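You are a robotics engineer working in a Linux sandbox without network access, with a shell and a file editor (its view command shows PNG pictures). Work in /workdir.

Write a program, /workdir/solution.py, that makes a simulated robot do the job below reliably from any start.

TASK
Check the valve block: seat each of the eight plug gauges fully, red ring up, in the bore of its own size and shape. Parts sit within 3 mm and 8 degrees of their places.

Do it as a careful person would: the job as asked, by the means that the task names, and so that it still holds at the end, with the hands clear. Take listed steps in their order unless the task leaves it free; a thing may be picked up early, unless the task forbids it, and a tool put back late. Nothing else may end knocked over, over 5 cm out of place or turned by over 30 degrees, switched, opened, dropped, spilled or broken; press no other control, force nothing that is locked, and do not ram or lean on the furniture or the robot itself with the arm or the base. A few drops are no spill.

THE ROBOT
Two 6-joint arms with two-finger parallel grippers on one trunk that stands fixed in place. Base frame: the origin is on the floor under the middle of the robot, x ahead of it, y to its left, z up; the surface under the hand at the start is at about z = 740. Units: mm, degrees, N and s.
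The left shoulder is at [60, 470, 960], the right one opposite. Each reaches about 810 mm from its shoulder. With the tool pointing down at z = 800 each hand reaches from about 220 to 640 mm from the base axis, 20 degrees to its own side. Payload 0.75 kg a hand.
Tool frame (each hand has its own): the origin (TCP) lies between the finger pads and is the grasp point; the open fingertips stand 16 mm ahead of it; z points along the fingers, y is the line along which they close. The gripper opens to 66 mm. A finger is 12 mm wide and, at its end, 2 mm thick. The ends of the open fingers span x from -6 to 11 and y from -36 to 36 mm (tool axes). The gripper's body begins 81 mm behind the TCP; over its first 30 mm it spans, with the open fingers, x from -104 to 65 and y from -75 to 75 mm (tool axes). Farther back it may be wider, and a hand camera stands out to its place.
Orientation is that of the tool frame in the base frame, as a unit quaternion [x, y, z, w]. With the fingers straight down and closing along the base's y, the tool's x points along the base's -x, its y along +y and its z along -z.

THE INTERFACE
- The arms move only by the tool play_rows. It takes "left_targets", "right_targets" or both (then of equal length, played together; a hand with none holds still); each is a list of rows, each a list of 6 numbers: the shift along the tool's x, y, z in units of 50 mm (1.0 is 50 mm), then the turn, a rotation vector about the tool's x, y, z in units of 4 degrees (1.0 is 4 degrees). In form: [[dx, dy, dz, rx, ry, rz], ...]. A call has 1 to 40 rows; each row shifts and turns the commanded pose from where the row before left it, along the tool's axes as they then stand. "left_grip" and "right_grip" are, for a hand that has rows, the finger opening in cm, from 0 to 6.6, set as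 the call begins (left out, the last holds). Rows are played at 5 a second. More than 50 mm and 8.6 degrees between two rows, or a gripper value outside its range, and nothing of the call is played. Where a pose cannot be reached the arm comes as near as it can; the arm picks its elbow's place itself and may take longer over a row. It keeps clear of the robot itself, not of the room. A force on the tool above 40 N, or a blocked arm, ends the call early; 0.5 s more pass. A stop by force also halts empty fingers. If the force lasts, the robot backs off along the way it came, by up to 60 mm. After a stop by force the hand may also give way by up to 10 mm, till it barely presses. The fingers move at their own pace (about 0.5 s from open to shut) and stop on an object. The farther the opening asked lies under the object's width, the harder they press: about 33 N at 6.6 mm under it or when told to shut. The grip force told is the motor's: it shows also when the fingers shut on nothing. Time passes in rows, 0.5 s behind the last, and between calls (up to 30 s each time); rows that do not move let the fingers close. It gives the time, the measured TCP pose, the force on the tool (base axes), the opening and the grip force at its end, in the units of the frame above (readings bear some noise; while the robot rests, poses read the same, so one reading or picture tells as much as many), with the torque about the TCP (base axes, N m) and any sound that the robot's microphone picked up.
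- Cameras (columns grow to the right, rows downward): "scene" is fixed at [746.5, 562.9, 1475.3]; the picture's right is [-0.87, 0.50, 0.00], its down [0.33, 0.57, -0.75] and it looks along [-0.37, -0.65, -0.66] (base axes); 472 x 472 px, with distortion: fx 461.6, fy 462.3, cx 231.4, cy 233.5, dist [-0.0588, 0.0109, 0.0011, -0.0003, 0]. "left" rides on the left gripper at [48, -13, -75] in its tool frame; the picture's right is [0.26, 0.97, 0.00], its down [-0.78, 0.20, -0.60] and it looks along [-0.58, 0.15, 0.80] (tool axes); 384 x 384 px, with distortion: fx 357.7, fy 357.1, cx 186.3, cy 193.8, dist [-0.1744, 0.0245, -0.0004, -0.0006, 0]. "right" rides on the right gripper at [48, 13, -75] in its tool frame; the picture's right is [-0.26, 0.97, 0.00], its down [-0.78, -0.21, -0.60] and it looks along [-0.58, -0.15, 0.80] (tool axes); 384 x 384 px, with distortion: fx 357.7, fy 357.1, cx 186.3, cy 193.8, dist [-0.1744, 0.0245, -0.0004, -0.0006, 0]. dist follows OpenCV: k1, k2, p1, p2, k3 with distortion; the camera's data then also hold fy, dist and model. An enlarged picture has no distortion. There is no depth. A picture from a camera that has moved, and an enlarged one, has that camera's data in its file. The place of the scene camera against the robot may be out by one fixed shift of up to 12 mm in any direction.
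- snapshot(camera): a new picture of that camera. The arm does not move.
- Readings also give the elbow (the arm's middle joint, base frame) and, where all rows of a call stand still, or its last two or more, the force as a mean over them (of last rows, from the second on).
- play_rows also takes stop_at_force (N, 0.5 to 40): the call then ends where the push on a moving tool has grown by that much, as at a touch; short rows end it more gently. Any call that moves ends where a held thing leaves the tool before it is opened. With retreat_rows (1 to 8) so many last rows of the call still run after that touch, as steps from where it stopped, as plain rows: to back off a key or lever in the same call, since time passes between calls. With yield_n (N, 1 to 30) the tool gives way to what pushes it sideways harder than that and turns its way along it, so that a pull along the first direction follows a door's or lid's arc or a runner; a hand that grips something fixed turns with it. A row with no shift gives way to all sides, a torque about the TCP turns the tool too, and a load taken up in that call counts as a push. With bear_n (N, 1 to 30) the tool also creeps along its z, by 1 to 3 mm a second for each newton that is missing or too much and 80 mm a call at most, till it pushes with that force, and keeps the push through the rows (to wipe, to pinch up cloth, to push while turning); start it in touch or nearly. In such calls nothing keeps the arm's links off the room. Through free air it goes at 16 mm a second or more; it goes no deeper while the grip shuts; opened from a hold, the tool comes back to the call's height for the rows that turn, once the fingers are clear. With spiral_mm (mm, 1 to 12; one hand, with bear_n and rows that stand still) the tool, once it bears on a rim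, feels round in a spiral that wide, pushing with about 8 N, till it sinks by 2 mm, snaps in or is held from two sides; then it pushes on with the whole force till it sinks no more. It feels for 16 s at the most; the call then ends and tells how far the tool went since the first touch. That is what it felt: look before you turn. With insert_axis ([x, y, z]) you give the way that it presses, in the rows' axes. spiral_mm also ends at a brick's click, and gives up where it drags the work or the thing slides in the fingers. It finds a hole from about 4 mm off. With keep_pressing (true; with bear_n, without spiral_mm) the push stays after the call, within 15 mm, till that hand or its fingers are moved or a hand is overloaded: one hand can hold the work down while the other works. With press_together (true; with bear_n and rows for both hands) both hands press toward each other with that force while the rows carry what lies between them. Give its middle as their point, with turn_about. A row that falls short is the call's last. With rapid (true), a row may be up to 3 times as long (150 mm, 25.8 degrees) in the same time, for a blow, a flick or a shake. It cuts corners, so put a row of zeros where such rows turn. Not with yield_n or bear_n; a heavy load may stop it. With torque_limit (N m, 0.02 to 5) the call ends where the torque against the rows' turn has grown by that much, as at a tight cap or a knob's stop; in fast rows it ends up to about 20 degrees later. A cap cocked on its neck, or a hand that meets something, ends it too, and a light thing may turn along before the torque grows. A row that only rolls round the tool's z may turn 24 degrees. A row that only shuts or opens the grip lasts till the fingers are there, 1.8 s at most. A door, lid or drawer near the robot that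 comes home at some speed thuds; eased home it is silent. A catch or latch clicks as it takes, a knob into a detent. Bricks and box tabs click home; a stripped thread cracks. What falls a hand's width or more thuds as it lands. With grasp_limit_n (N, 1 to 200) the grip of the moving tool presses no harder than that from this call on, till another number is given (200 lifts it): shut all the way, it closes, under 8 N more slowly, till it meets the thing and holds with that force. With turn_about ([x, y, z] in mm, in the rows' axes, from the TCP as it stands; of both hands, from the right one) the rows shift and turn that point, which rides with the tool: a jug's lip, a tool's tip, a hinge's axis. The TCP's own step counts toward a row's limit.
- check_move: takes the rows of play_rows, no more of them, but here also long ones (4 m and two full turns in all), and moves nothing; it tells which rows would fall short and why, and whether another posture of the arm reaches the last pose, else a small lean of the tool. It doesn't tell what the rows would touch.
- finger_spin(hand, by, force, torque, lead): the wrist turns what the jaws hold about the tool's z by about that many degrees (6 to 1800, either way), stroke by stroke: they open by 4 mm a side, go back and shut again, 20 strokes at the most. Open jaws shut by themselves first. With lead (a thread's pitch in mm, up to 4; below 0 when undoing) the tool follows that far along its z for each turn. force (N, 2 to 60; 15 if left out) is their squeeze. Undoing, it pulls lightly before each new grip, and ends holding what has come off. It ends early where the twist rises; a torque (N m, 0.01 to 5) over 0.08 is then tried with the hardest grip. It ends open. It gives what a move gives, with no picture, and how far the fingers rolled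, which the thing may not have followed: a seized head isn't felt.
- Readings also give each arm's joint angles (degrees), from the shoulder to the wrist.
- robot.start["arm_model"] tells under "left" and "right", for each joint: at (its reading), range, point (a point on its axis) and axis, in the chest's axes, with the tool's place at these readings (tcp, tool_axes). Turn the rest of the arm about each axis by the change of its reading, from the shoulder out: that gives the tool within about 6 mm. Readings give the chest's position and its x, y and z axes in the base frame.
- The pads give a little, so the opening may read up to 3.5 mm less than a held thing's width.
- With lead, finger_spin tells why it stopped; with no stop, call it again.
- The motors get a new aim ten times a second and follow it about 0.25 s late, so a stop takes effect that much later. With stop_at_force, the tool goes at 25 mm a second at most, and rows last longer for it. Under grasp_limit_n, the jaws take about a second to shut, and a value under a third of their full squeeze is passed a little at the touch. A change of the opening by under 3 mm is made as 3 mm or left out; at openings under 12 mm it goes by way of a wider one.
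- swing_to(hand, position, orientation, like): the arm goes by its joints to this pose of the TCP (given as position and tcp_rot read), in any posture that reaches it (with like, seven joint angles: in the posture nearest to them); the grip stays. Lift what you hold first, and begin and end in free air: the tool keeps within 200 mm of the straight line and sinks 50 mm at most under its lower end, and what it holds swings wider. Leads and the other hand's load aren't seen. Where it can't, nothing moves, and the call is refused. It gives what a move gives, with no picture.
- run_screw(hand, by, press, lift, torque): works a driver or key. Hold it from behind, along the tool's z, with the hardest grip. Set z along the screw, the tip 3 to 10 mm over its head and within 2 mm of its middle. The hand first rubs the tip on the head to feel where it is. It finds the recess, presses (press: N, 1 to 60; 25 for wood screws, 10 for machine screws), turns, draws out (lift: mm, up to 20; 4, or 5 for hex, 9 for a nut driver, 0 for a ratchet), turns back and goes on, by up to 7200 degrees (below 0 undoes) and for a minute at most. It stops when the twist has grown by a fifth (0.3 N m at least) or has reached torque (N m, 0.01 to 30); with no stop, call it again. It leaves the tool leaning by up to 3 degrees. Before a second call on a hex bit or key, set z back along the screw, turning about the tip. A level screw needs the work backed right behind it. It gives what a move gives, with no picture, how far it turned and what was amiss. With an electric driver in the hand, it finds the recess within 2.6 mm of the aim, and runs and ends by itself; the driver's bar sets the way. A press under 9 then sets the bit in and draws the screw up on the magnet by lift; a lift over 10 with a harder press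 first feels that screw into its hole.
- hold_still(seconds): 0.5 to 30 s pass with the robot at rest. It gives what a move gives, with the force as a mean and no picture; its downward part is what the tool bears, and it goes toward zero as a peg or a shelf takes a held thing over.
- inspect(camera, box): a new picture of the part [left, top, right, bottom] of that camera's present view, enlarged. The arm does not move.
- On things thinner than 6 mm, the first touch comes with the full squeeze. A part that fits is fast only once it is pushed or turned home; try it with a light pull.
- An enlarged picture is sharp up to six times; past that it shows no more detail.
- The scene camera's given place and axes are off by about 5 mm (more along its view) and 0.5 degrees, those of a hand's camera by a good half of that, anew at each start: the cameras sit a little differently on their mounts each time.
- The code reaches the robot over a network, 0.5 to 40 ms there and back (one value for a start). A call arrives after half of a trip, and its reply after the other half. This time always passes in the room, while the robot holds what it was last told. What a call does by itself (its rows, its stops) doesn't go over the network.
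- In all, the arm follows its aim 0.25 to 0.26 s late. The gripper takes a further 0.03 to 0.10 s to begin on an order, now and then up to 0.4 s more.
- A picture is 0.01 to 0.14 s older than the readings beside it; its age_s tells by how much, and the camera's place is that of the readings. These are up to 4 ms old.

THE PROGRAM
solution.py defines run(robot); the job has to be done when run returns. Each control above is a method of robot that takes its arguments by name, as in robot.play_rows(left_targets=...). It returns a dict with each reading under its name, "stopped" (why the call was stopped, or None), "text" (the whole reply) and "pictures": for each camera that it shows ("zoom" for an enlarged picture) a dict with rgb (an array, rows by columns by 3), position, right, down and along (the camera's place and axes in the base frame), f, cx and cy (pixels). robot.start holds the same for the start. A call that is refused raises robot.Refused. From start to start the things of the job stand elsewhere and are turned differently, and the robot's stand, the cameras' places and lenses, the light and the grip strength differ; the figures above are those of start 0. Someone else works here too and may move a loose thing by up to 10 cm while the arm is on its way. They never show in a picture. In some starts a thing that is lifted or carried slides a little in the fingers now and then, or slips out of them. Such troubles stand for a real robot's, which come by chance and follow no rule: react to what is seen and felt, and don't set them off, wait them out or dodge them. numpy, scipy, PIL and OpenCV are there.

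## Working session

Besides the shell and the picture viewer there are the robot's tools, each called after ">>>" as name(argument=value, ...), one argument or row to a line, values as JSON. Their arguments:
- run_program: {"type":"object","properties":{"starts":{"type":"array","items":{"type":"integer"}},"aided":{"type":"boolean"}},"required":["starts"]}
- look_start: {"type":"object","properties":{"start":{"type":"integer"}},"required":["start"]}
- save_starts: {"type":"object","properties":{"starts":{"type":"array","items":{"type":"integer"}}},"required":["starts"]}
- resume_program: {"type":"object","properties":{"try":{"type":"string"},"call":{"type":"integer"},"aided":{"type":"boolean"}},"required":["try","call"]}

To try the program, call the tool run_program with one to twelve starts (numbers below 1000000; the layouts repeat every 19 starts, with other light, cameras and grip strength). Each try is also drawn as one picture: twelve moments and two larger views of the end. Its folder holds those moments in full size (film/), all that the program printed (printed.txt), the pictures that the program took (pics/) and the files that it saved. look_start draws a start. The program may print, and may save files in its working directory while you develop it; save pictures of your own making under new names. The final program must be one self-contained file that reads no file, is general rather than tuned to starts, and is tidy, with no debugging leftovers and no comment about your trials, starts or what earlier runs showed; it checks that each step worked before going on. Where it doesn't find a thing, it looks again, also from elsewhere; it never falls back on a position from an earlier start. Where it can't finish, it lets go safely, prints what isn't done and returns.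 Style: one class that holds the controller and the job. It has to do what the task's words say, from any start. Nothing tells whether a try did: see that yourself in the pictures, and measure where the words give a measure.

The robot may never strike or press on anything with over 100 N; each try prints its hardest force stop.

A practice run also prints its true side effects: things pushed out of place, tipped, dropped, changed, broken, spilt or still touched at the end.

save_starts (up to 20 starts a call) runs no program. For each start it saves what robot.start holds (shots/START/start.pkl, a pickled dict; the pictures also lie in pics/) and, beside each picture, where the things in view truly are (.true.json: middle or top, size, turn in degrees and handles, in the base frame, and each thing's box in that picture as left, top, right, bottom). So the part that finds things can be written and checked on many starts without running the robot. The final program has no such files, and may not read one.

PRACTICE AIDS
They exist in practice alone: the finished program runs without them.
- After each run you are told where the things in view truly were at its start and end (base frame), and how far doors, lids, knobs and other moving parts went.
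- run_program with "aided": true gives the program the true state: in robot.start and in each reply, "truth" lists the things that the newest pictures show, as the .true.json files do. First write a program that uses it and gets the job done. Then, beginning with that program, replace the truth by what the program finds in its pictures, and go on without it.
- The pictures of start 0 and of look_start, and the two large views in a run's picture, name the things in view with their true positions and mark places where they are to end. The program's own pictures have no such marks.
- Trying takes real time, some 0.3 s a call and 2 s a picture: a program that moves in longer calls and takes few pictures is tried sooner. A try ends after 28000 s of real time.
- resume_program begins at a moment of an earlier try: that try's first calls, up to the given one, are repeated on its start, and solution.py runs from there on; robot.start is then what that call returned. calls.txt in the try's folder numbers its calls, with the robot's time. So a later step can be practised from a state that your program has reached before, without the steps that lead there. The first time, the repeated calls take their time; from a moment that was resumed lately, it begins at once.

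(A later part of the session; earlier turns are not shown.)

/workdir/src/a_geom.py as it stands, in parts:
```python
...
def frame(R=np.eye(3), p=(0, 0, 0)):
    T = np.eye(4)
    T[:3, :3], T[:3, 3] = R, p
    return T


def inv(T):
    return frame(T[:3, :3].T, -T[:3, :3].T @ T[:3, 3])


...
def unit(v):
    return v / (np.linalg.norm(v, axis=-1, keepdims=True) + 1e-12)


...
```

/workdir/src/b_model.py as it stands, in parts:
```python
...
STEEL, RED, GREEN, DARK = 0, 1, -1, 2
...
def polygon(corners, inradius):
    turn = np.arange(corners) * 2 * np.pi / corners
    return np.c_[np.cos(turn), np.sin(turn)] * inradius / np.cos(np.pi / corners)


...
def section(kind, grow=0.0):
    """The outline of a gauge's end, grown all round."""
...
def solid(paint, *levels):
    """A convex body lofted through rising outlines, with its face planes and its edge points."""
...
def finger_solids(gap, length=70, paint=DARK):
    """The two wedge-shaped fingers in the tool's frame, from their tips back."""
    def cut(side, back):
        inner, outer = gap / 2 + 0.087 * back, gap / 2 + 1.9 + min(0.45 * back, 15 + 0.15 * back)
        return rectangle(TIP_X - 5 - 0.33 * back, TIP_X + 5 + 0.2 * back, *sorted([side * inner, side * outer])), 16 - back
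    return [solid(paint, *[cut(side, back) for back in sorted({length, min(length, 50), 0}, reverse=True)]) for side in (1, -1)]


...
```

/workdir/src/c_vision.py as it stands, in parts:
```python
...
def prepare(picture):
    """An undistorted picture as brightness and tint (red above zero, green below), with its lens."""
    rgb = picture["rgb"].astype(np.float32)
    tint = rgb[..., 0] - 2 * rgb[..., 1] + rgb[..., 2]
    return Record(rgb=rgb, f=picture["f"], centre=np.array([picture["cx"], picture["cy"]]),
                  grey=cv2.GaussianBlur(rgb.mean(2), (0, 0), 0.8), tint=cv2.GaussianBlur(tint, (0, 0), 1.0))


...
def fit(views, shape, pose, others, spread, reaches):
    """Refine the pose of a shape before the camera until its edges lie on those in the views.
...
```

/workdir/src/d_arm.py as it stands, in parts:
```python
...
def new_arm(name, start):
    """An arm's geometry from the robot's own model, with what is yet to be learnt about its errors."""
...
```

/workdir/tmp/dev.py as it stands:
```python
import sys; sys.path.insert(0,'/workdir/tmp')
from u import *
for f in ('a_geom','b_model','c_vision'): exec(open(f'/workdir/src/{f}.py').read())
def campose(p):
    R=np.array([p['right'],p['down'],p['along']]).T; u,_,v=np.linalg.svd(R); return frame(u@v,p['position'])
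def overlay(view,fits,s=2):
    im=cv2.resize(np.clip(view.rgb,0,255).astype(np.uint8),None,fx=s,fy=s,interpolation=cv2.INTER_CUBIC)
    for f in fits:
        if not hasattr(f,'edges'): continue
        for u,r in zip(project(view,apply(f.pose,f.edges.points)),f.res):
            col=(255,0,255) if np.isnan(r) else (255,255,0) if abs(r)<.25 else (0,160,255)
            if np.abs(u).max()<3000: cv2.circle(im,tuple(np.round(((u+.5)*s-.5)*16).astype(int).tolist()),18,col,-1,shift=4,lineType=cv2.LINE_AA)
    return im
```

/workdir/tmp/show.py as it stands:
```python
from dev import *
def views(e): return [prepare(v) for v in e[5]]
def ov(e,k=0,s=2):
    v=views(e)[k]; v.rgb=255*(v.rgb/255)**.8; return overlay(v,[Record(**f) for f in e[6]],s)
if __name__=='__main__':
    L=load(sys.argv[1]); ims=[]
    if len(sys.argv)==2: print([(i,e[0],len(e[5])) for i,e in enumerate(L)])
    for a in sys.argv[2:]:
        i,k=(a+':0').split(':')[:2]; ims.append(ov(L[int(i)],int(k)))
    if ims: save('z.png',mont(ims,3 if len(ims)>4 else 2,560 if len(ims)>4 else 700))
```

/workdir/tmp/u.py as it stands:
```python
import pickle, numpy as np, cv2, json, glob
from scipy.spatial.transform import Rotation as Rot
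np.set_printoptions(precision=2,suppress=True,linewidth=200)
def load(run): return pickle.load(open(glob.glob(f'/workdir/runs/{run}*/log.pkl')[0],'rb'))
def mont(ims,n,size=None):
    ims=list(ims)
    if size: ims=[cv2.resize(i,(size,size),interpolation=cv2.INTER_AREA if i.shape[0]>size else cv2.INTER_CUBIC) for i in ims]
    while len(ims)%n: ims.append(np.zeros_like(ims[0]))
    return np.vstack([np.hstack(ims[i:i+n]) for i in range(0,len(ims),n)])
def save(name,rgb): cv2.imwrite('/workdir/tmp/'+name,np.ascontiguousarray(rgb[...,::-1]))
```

View /workdir/tmp/z.png

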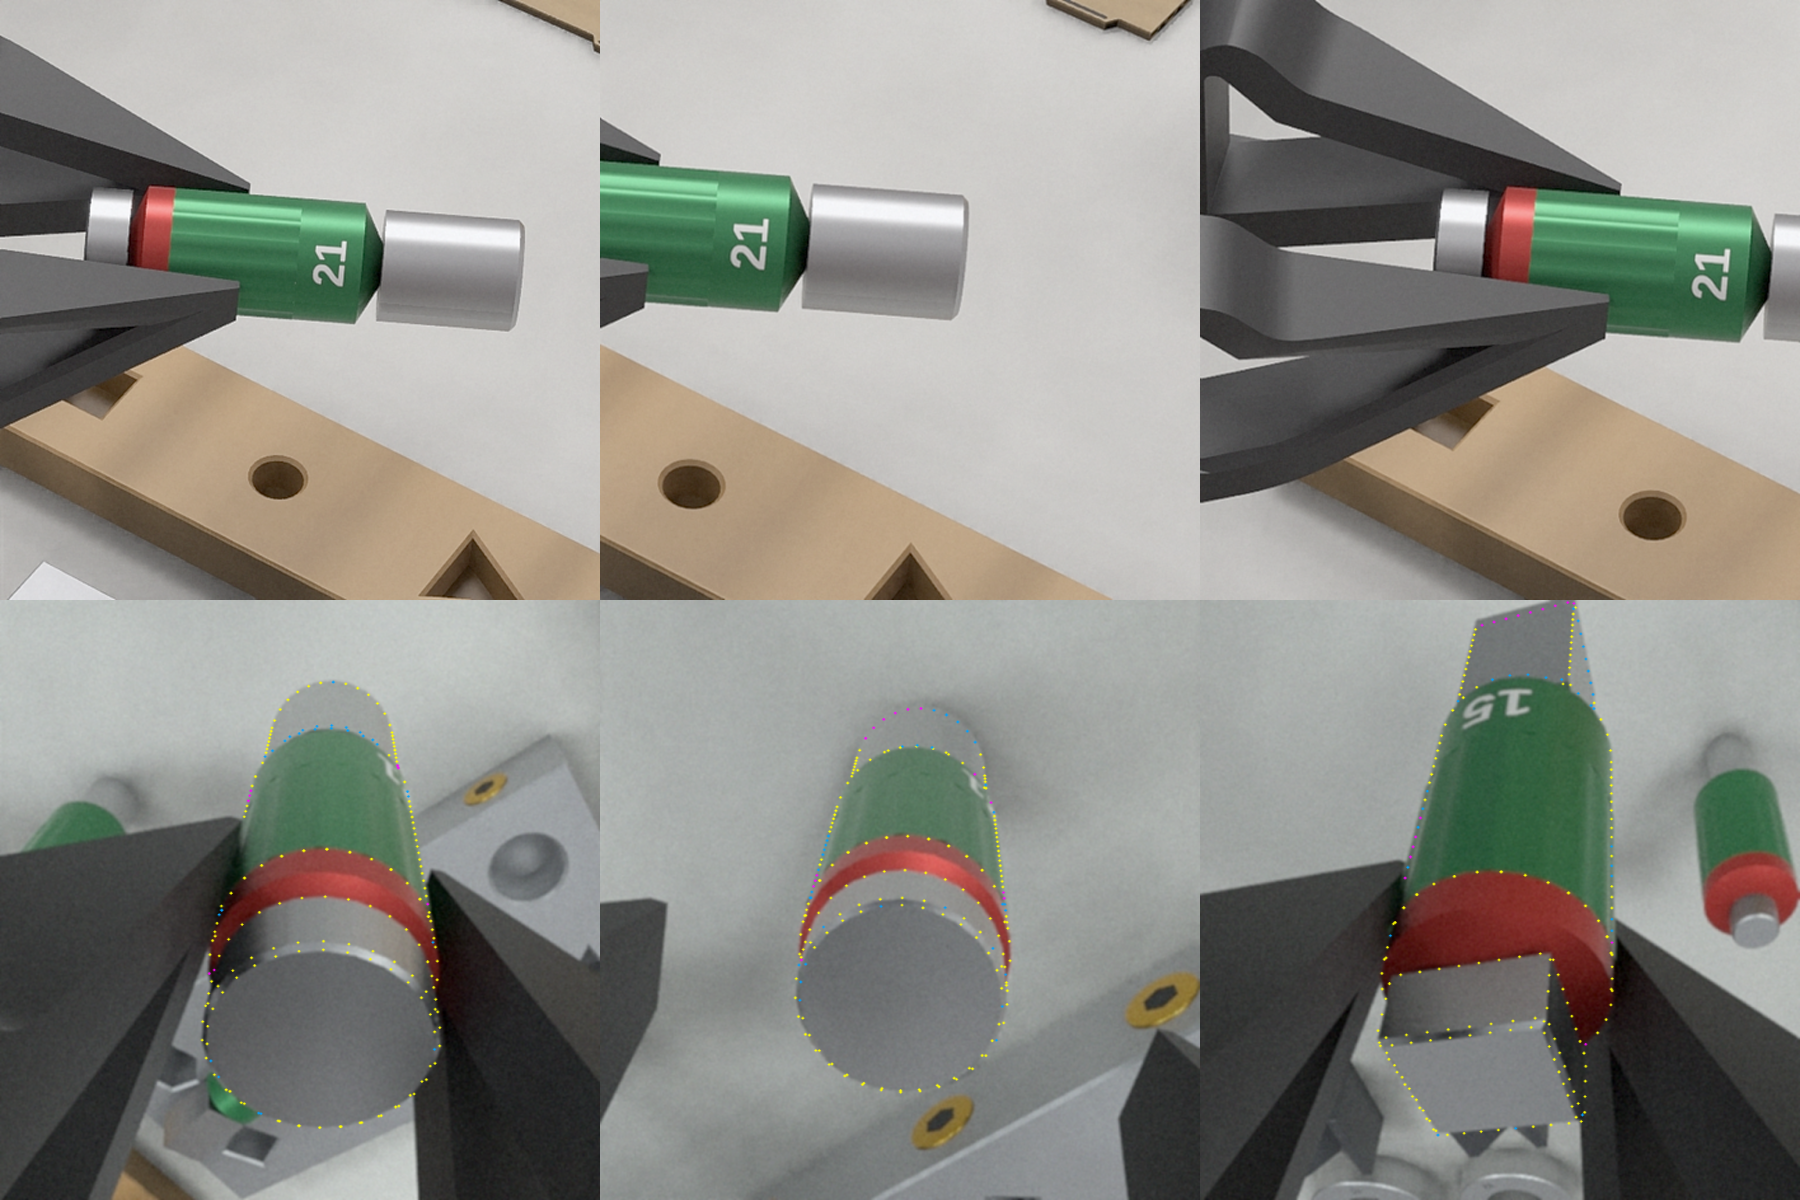

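```bash
cd /workdir/tmp && cat > d3.py <<'E'
from show import *
import dev
L=load('017')
G=dev.__dict__
def gs(kind,d):
    d=Record(**d)
    parts = [solid(GREEN, (polygon(32, d.rn), d.go), (polygon(32, d.rh), d.zb), (polygon(32, d.rh), d.zr)),
             solid(RED, (polygon(32, d.rr), d.zr), (polygon(32, d.rr), d.zt), (polygon(32, d.rc), d.ze))]
    parts += [solid(STEEL, (section(kind, d.grow), d.ze), (section(kind, d.grow), d.top - d.ch), (section(kind, d.grow - d.ch), d.top)),
                  solid(STEEL, (section(kind, d.grow - d.cg), 0), (section(kind, d.grow), d.cg), (section(kind, d.grow), d.go))]
    return parts
D=dict(rh=11.4, rr=11.4, zb=29.5, zr=66., zt=71., ze=74., top=82., go=26., rc=3.5,rn=3.5, ch=.5,cg=.8, grow=0.)
cases=[]
for i in (1,2,3,6,10,32,33,34,40):
    e=L[i]; v=views(e)[0]; kind='square' if i<32 else 'large round'
    oth=[(b,inv(e[4])) for b in finger_solids(e[3])]
    cases.append((v,kind,e[6][0]['pose'],oth))
for p,kind,pose in pickle.load(open('cases.pkl','rb'))[::2]: cases.append((prepare(p),kind,pose,[]))
# side views
for i,(a,b) in ((35,((522,276),(88,222))),(37,(None,None)))[:1]:
    v=views(L[i])[0]; a=np.array(a)*472/600; b=np.array(b)*472/600; z=v.f*82/np.linalg.norm(a-b)
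    A=np.r_[(a-v.centre)/v.f,1]*z; B=np.r_[(b-v.centre)/v.f,1]*z; Z=unit(B-A); X=unit(np.cross(Z,[0,0,1])); T=frame(np.c_[X,np.cross(Z,X),Z],A)
    f=fit([v],gs('large round',D),T,[],[5,5,5,5,5,.01],(2,1,.6,.5)); side=(v,'large round',f.pose,[]); print(f.share)
    save('z.png',overlay(v,[f],3)[300:900,100:1400])
def score(D,cs):
    S={}; t=0
    for v,k,T,o in cs:
        S.setdefault(k,gs(k,D)); f=fit([v],S[k],T,o,[3,3,3,2,2,3],(1,.6,.5)); t+=f.share
    return t/len(cs)
print(score(D,cases[:9]),score(D,cases[9:]),score(D,[side]))
for k,ds in dict(rh=.15,rr=.15,zb=.5,zr=.4,zt=.4,ze=.4,go=.5,ch=.25,cg=.3,grow=.1).items():
    print(k,D[k],[np.round([score({**D,k:D[k]+s*ds},c)-score(D,c) for c in (cases[:9],cases[9:],[side])],3).tolist() for s in (-1,1)],ds)
E
time python3 d3.py
```

```text
0.6052246367489813
0.8185846336077288 0.7831212216678112 0.5991599084351252
rh 11.4 [[-0.008, 0.01, -0.007], [-0.03, -0.056, -0.001]] 0.15
rr 11.4 [[-0.012, -0.014, -0.0], [-0.018, -0.016, 0.002]] 0.15
zb 29.5 [[-0.02, -0.039, -0.015], [0.009, 0.019, 0.012]] 0.5
zr 66.0 [[-0.009, -0.012, -0.047], [-0.028, -0.039, -0.039]] 0.4
zt 71.0 [[-0.002, -0.004, 0.001], [-0.003, 0.0, -0.007]] 0.4
ze 74.0 [[-0.002, -0.003, -0.028], [-0.021, -0.023, -0.042]] 0.4
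go 26.0 [[-0.0, -0.005, -0.077], [-0.002, -0.006, -0.048]] 0.5
ch 0.5 [[-0.033, -0.039, -0.009], [-0.037, -0.044, -0.018]] 0.25
cg 0.8 [[0.003, 0.009, -0.029], [-0.003, -0.012, 0.007]] 0.3
grow 0.0 [[-0.035, -0.045, -0.022], [-0.013, -0.01, 0.004]] 0.1
real	0m9.395s
user	0m9.441s
sys	0m0.144s
```

View /workdir/tmp/z.png

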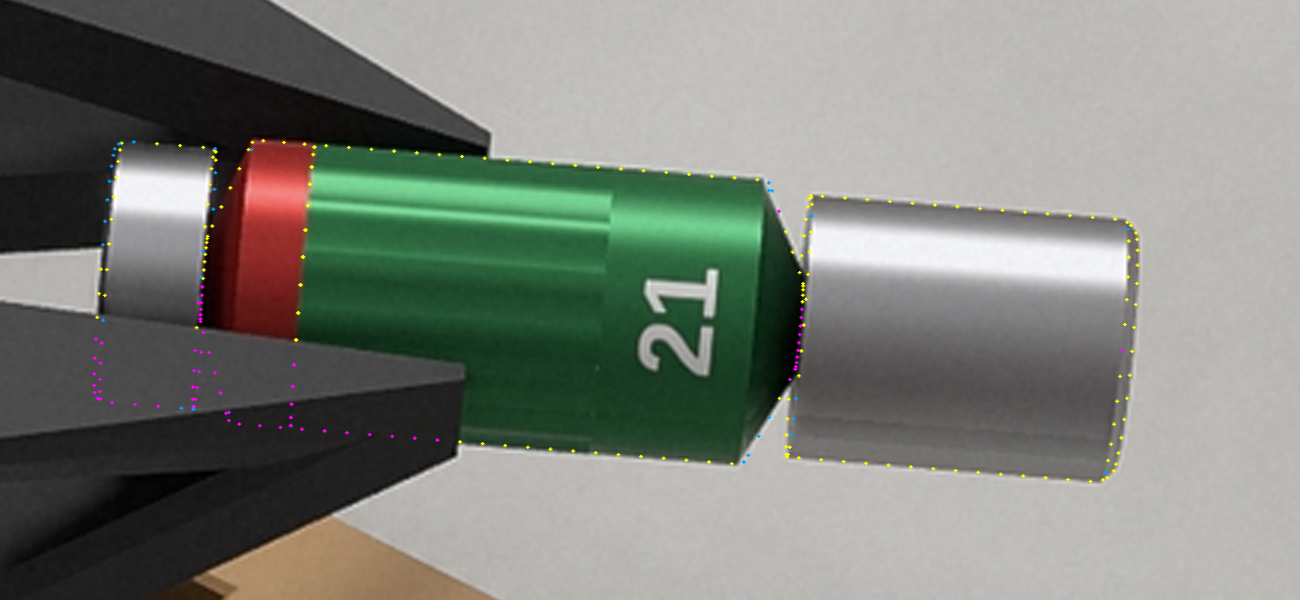

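```bash
cd /workdir/tmp && cat > l1.py <<'E'
from dev import *
exec(open('../src/d_arm.py').read())
ims=[]
for s in range(19):
    st=pickle.load(open(f'../shots/{s}/start.pkl','rb')); p=st['pictures']['scene']
    t=json.load(open(f'../shots/{s}/pics/000_scene.true.json')); t=t if isinstance(t,list) else t['things']
    b=[x for x in t if x['name']=='valve block'][0]
    print(s,np.round(p['position']),b['centre'][:2],[(x['name'][:3],int(x['centre'][0]),int(x['centre'][1])) for x in t if 'plug' in x['name']],st['chest position'])
    ims.append(p['rgb'])
for h in('left','right'):
    a=new_arm(h,st); print(a.links,a.crook,a.shoulder,st['arm_model'][h]['range'])
save('z.png',mont(ims,5,380))
E
python3 l1.py | sed "s/'//g"
```

```text
0 [ 746.  563. 1475.] [498.0, -62.0] [(squ, 481, 199), (sma, 662, -86), (tri, 362, -108), (lar, 350, 11), (med, 346, -159), (fla, 398, -161), (hex, 396, -34), (hal, 713, -187)] [0.1, -0.1, 960.0]
1 [ 595.  581. 1399.] [448.0, -112.0] [(squ, 324, 149), (sma, 363, -57), (tri, 522, 135), (lar, 308, -77), (med, 325, -230), (fla, 632, -201), (hex, 588, -128), (hal, 323, -134)] [-0.1, 0.1, 960.1]
2 [ 783.  494. 1416.] [448.0, -12.0] [(squ, 359, 18), (sma, 433, 222), (tri, 314, 104), (lar, 347, -78), (med, 599, -217), (fla, 292, 11), (hex, 598, -57), (hal, 558, 13)] [-0.1, 0.0, 960.0]
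3 [ 701.  318. 1506.] [398.0, -112.0] [(squ, 488, 127), (sma, 649, -124), (tri, 301, -97), (lar, 562, -164), (med, 328, -327), (fla, 502, -81), (hex, 491, -335), (hal, 511, -200)] [-0.1, 0.0, 960.0]
4 [ 720. -747. 1712.] [398.0, 38.0] [(squ, 357, 288), (sma, 419, 269), (tri, 523, 55), (lar, 292, 270), (med, 339, -183), (fla, 238, -29), (hex, 524, -50), (hal, 597, 91)] [-0.1, 0.0, 960.1]
5 [ 570.  406. 1525.] [448.0, -162.0] [(squ, 570, 81), (sma, 311, -100), (tri, 319, 67), (lar, 657, 10), (med, 280, -141), (fla, 628, -270), (hex, 472, -377), (hal, 557, -172)] [0.1, -0.1, 959.8]
6 [ 629.  616. 1337.] [498.0, -62.0] [(squ, 345, 117), (sma, 584, 15), (tri, 388, 166), (lar, 365, 60), (med, 393, 4), (fla, 701, -222), (hex, 541, -280), (hal, 643, -84)] [-0.0, -0.0, 960.0]
7 [ 689. -422. 1574.] [498.0, -112.0] [(squ, 474, 140), (sma, 671, -17), (tri, 686, -180), (lar, 373, 133), (med, 585, -199), (fla, 363, -42), (hex, 352, -228), (hal, 361, -161)] [-0.0, -0.0, 959.9]
8 [ 482. -474. 1528.] [398.0, 38.0] [(squ, 253, 36), (sma, 629, 159), (tri, 425, 291), (lar, 317, 134), (med, 303, -163), (fla, 629, 22), (hex, 306, -38), (hal, 557, -149)] [0.1, 0.1, 960.0]
9 [ 612. -509. 1532.] [448.0, -112.0] [(squ, 541, -179), (sma, 332, -22), (tri, 523, 130), (lar, 374, 125), (med, 297, -199), (fla, 318, -332), (hex, 652, -128), (hal, 325, -70)] [-0.1, 0.1, 960.2]
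10 [ 717.  302. 1510.] [448.0, -112.0] [(squ, 464, 103), (sma, 298, -111), (tri, 564, -160), (lar, 308, -5), (med, 395, -315), (fla, 531, -75), (hex, 346, -146), (hal, 633, -289)] [0.1, 0.1, 959.9]
11 [-191. -433. 1445.] [448.0, -162.0] [(squ, 353, -228), (sma, 293, -108), (tri, 315, 62), (lar, 433, 114), (med, 295, -311), (fla, 570, -189), (hex, 678, -284), (hal, 356, -173)] [0.1, -0.0, 960.1]
12 [ 743.  470. 1522.] [448.0, 38.0] [(squ, 371, 258), (sma, 550, -14), (tri, 340, 6), (lar, 591, 298), (med, 616, 95), (fla, 610, 39), (hex, 325, -47), (hal, 303, 147)] [-0.1, -0.0, 959.9]
13 [ 688.  468. 1534.] [448.0, -12.0] [(squ, 559, 232), (sma, 359, -81), (tri, 341, -24), (lar, 621, -152), (med, 614, -214), (fla, 614, -103), (hex, 398, -236), (hal, 298, -210)] [-0.0, -0.1, 959.9]
14 [ 559. -883. 1671.] [398.0, -12.0] [(squ, 281, -90), (sma, 348, 234), (tri, 610, 130), (lar, 489, -13), (med, 281, 16), (fla, 618, -65), (hex, 269, -226), (hal, 561, 47)] [0.0, -0.0, 960.0]
15 [ 731. -319. 1469.] [448.0, 88.0] [(squ, 545, 162), (sma, 625, 190), (tri, 325, 2), (lar, 350, 141), (med, 347, 58), (fla, 291, -67), (hex, 640, 120), (hal, 500, -122)] [0.0, 0.1, 960.0]
16 [ 707. -485. 1363.] [448.0, 88.0] [(squ, 286, 273), (sma, 533, 346), (tri, 598, 91), (lar, 530, 147), (med, 367, -124), (fla, 330, 53), (hex, 644, 179), (hal, 626, 31)] [0.1, 0.2, 960.3]
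17 [ 669.  433. 1346.] [498.0, -112.0] [(squ, 389, -207), (sma, 694, -130), (tri, 666, -181), (lar, 368, -81), (med, 368, -133), (fla, 610, -184), (hex, 415, -44), (hal, 611, -123)] [0.1, 0.0, 959.9]
18 [ 708.  582. 1327.] [398.0, -62.0] [(squ, 472, 194), (sma, 640, 25), (tri, 509, 1), (lar, 574, 58), (med, 265, -138), (fla, 626, -165), (hex, 508, -123), (hal, 484, -59)] [-0.1, -0.1, 960.2]
[305.88 300.03 199.75] 11.226410972126597 [ 59.9 469.9 960.2] [[-175.0, 175.0], [-104.0, 70.0], [0.0, 0.0], [2.0, 178.0], [-175.0, 175.0], [-105.0, 126.0], [-175.0, 175.0]]
[305.85 300.1  199.75] 11.220404115589833 [  59.9 -470.1  960.2] [[-175.0, 175.0], [-104.0, 70.0], [0.0, 0.0], [2.0, 178.0], [-175.0, 175.0], [-105.0, 126.0], [-175.0, 175.0]]
```

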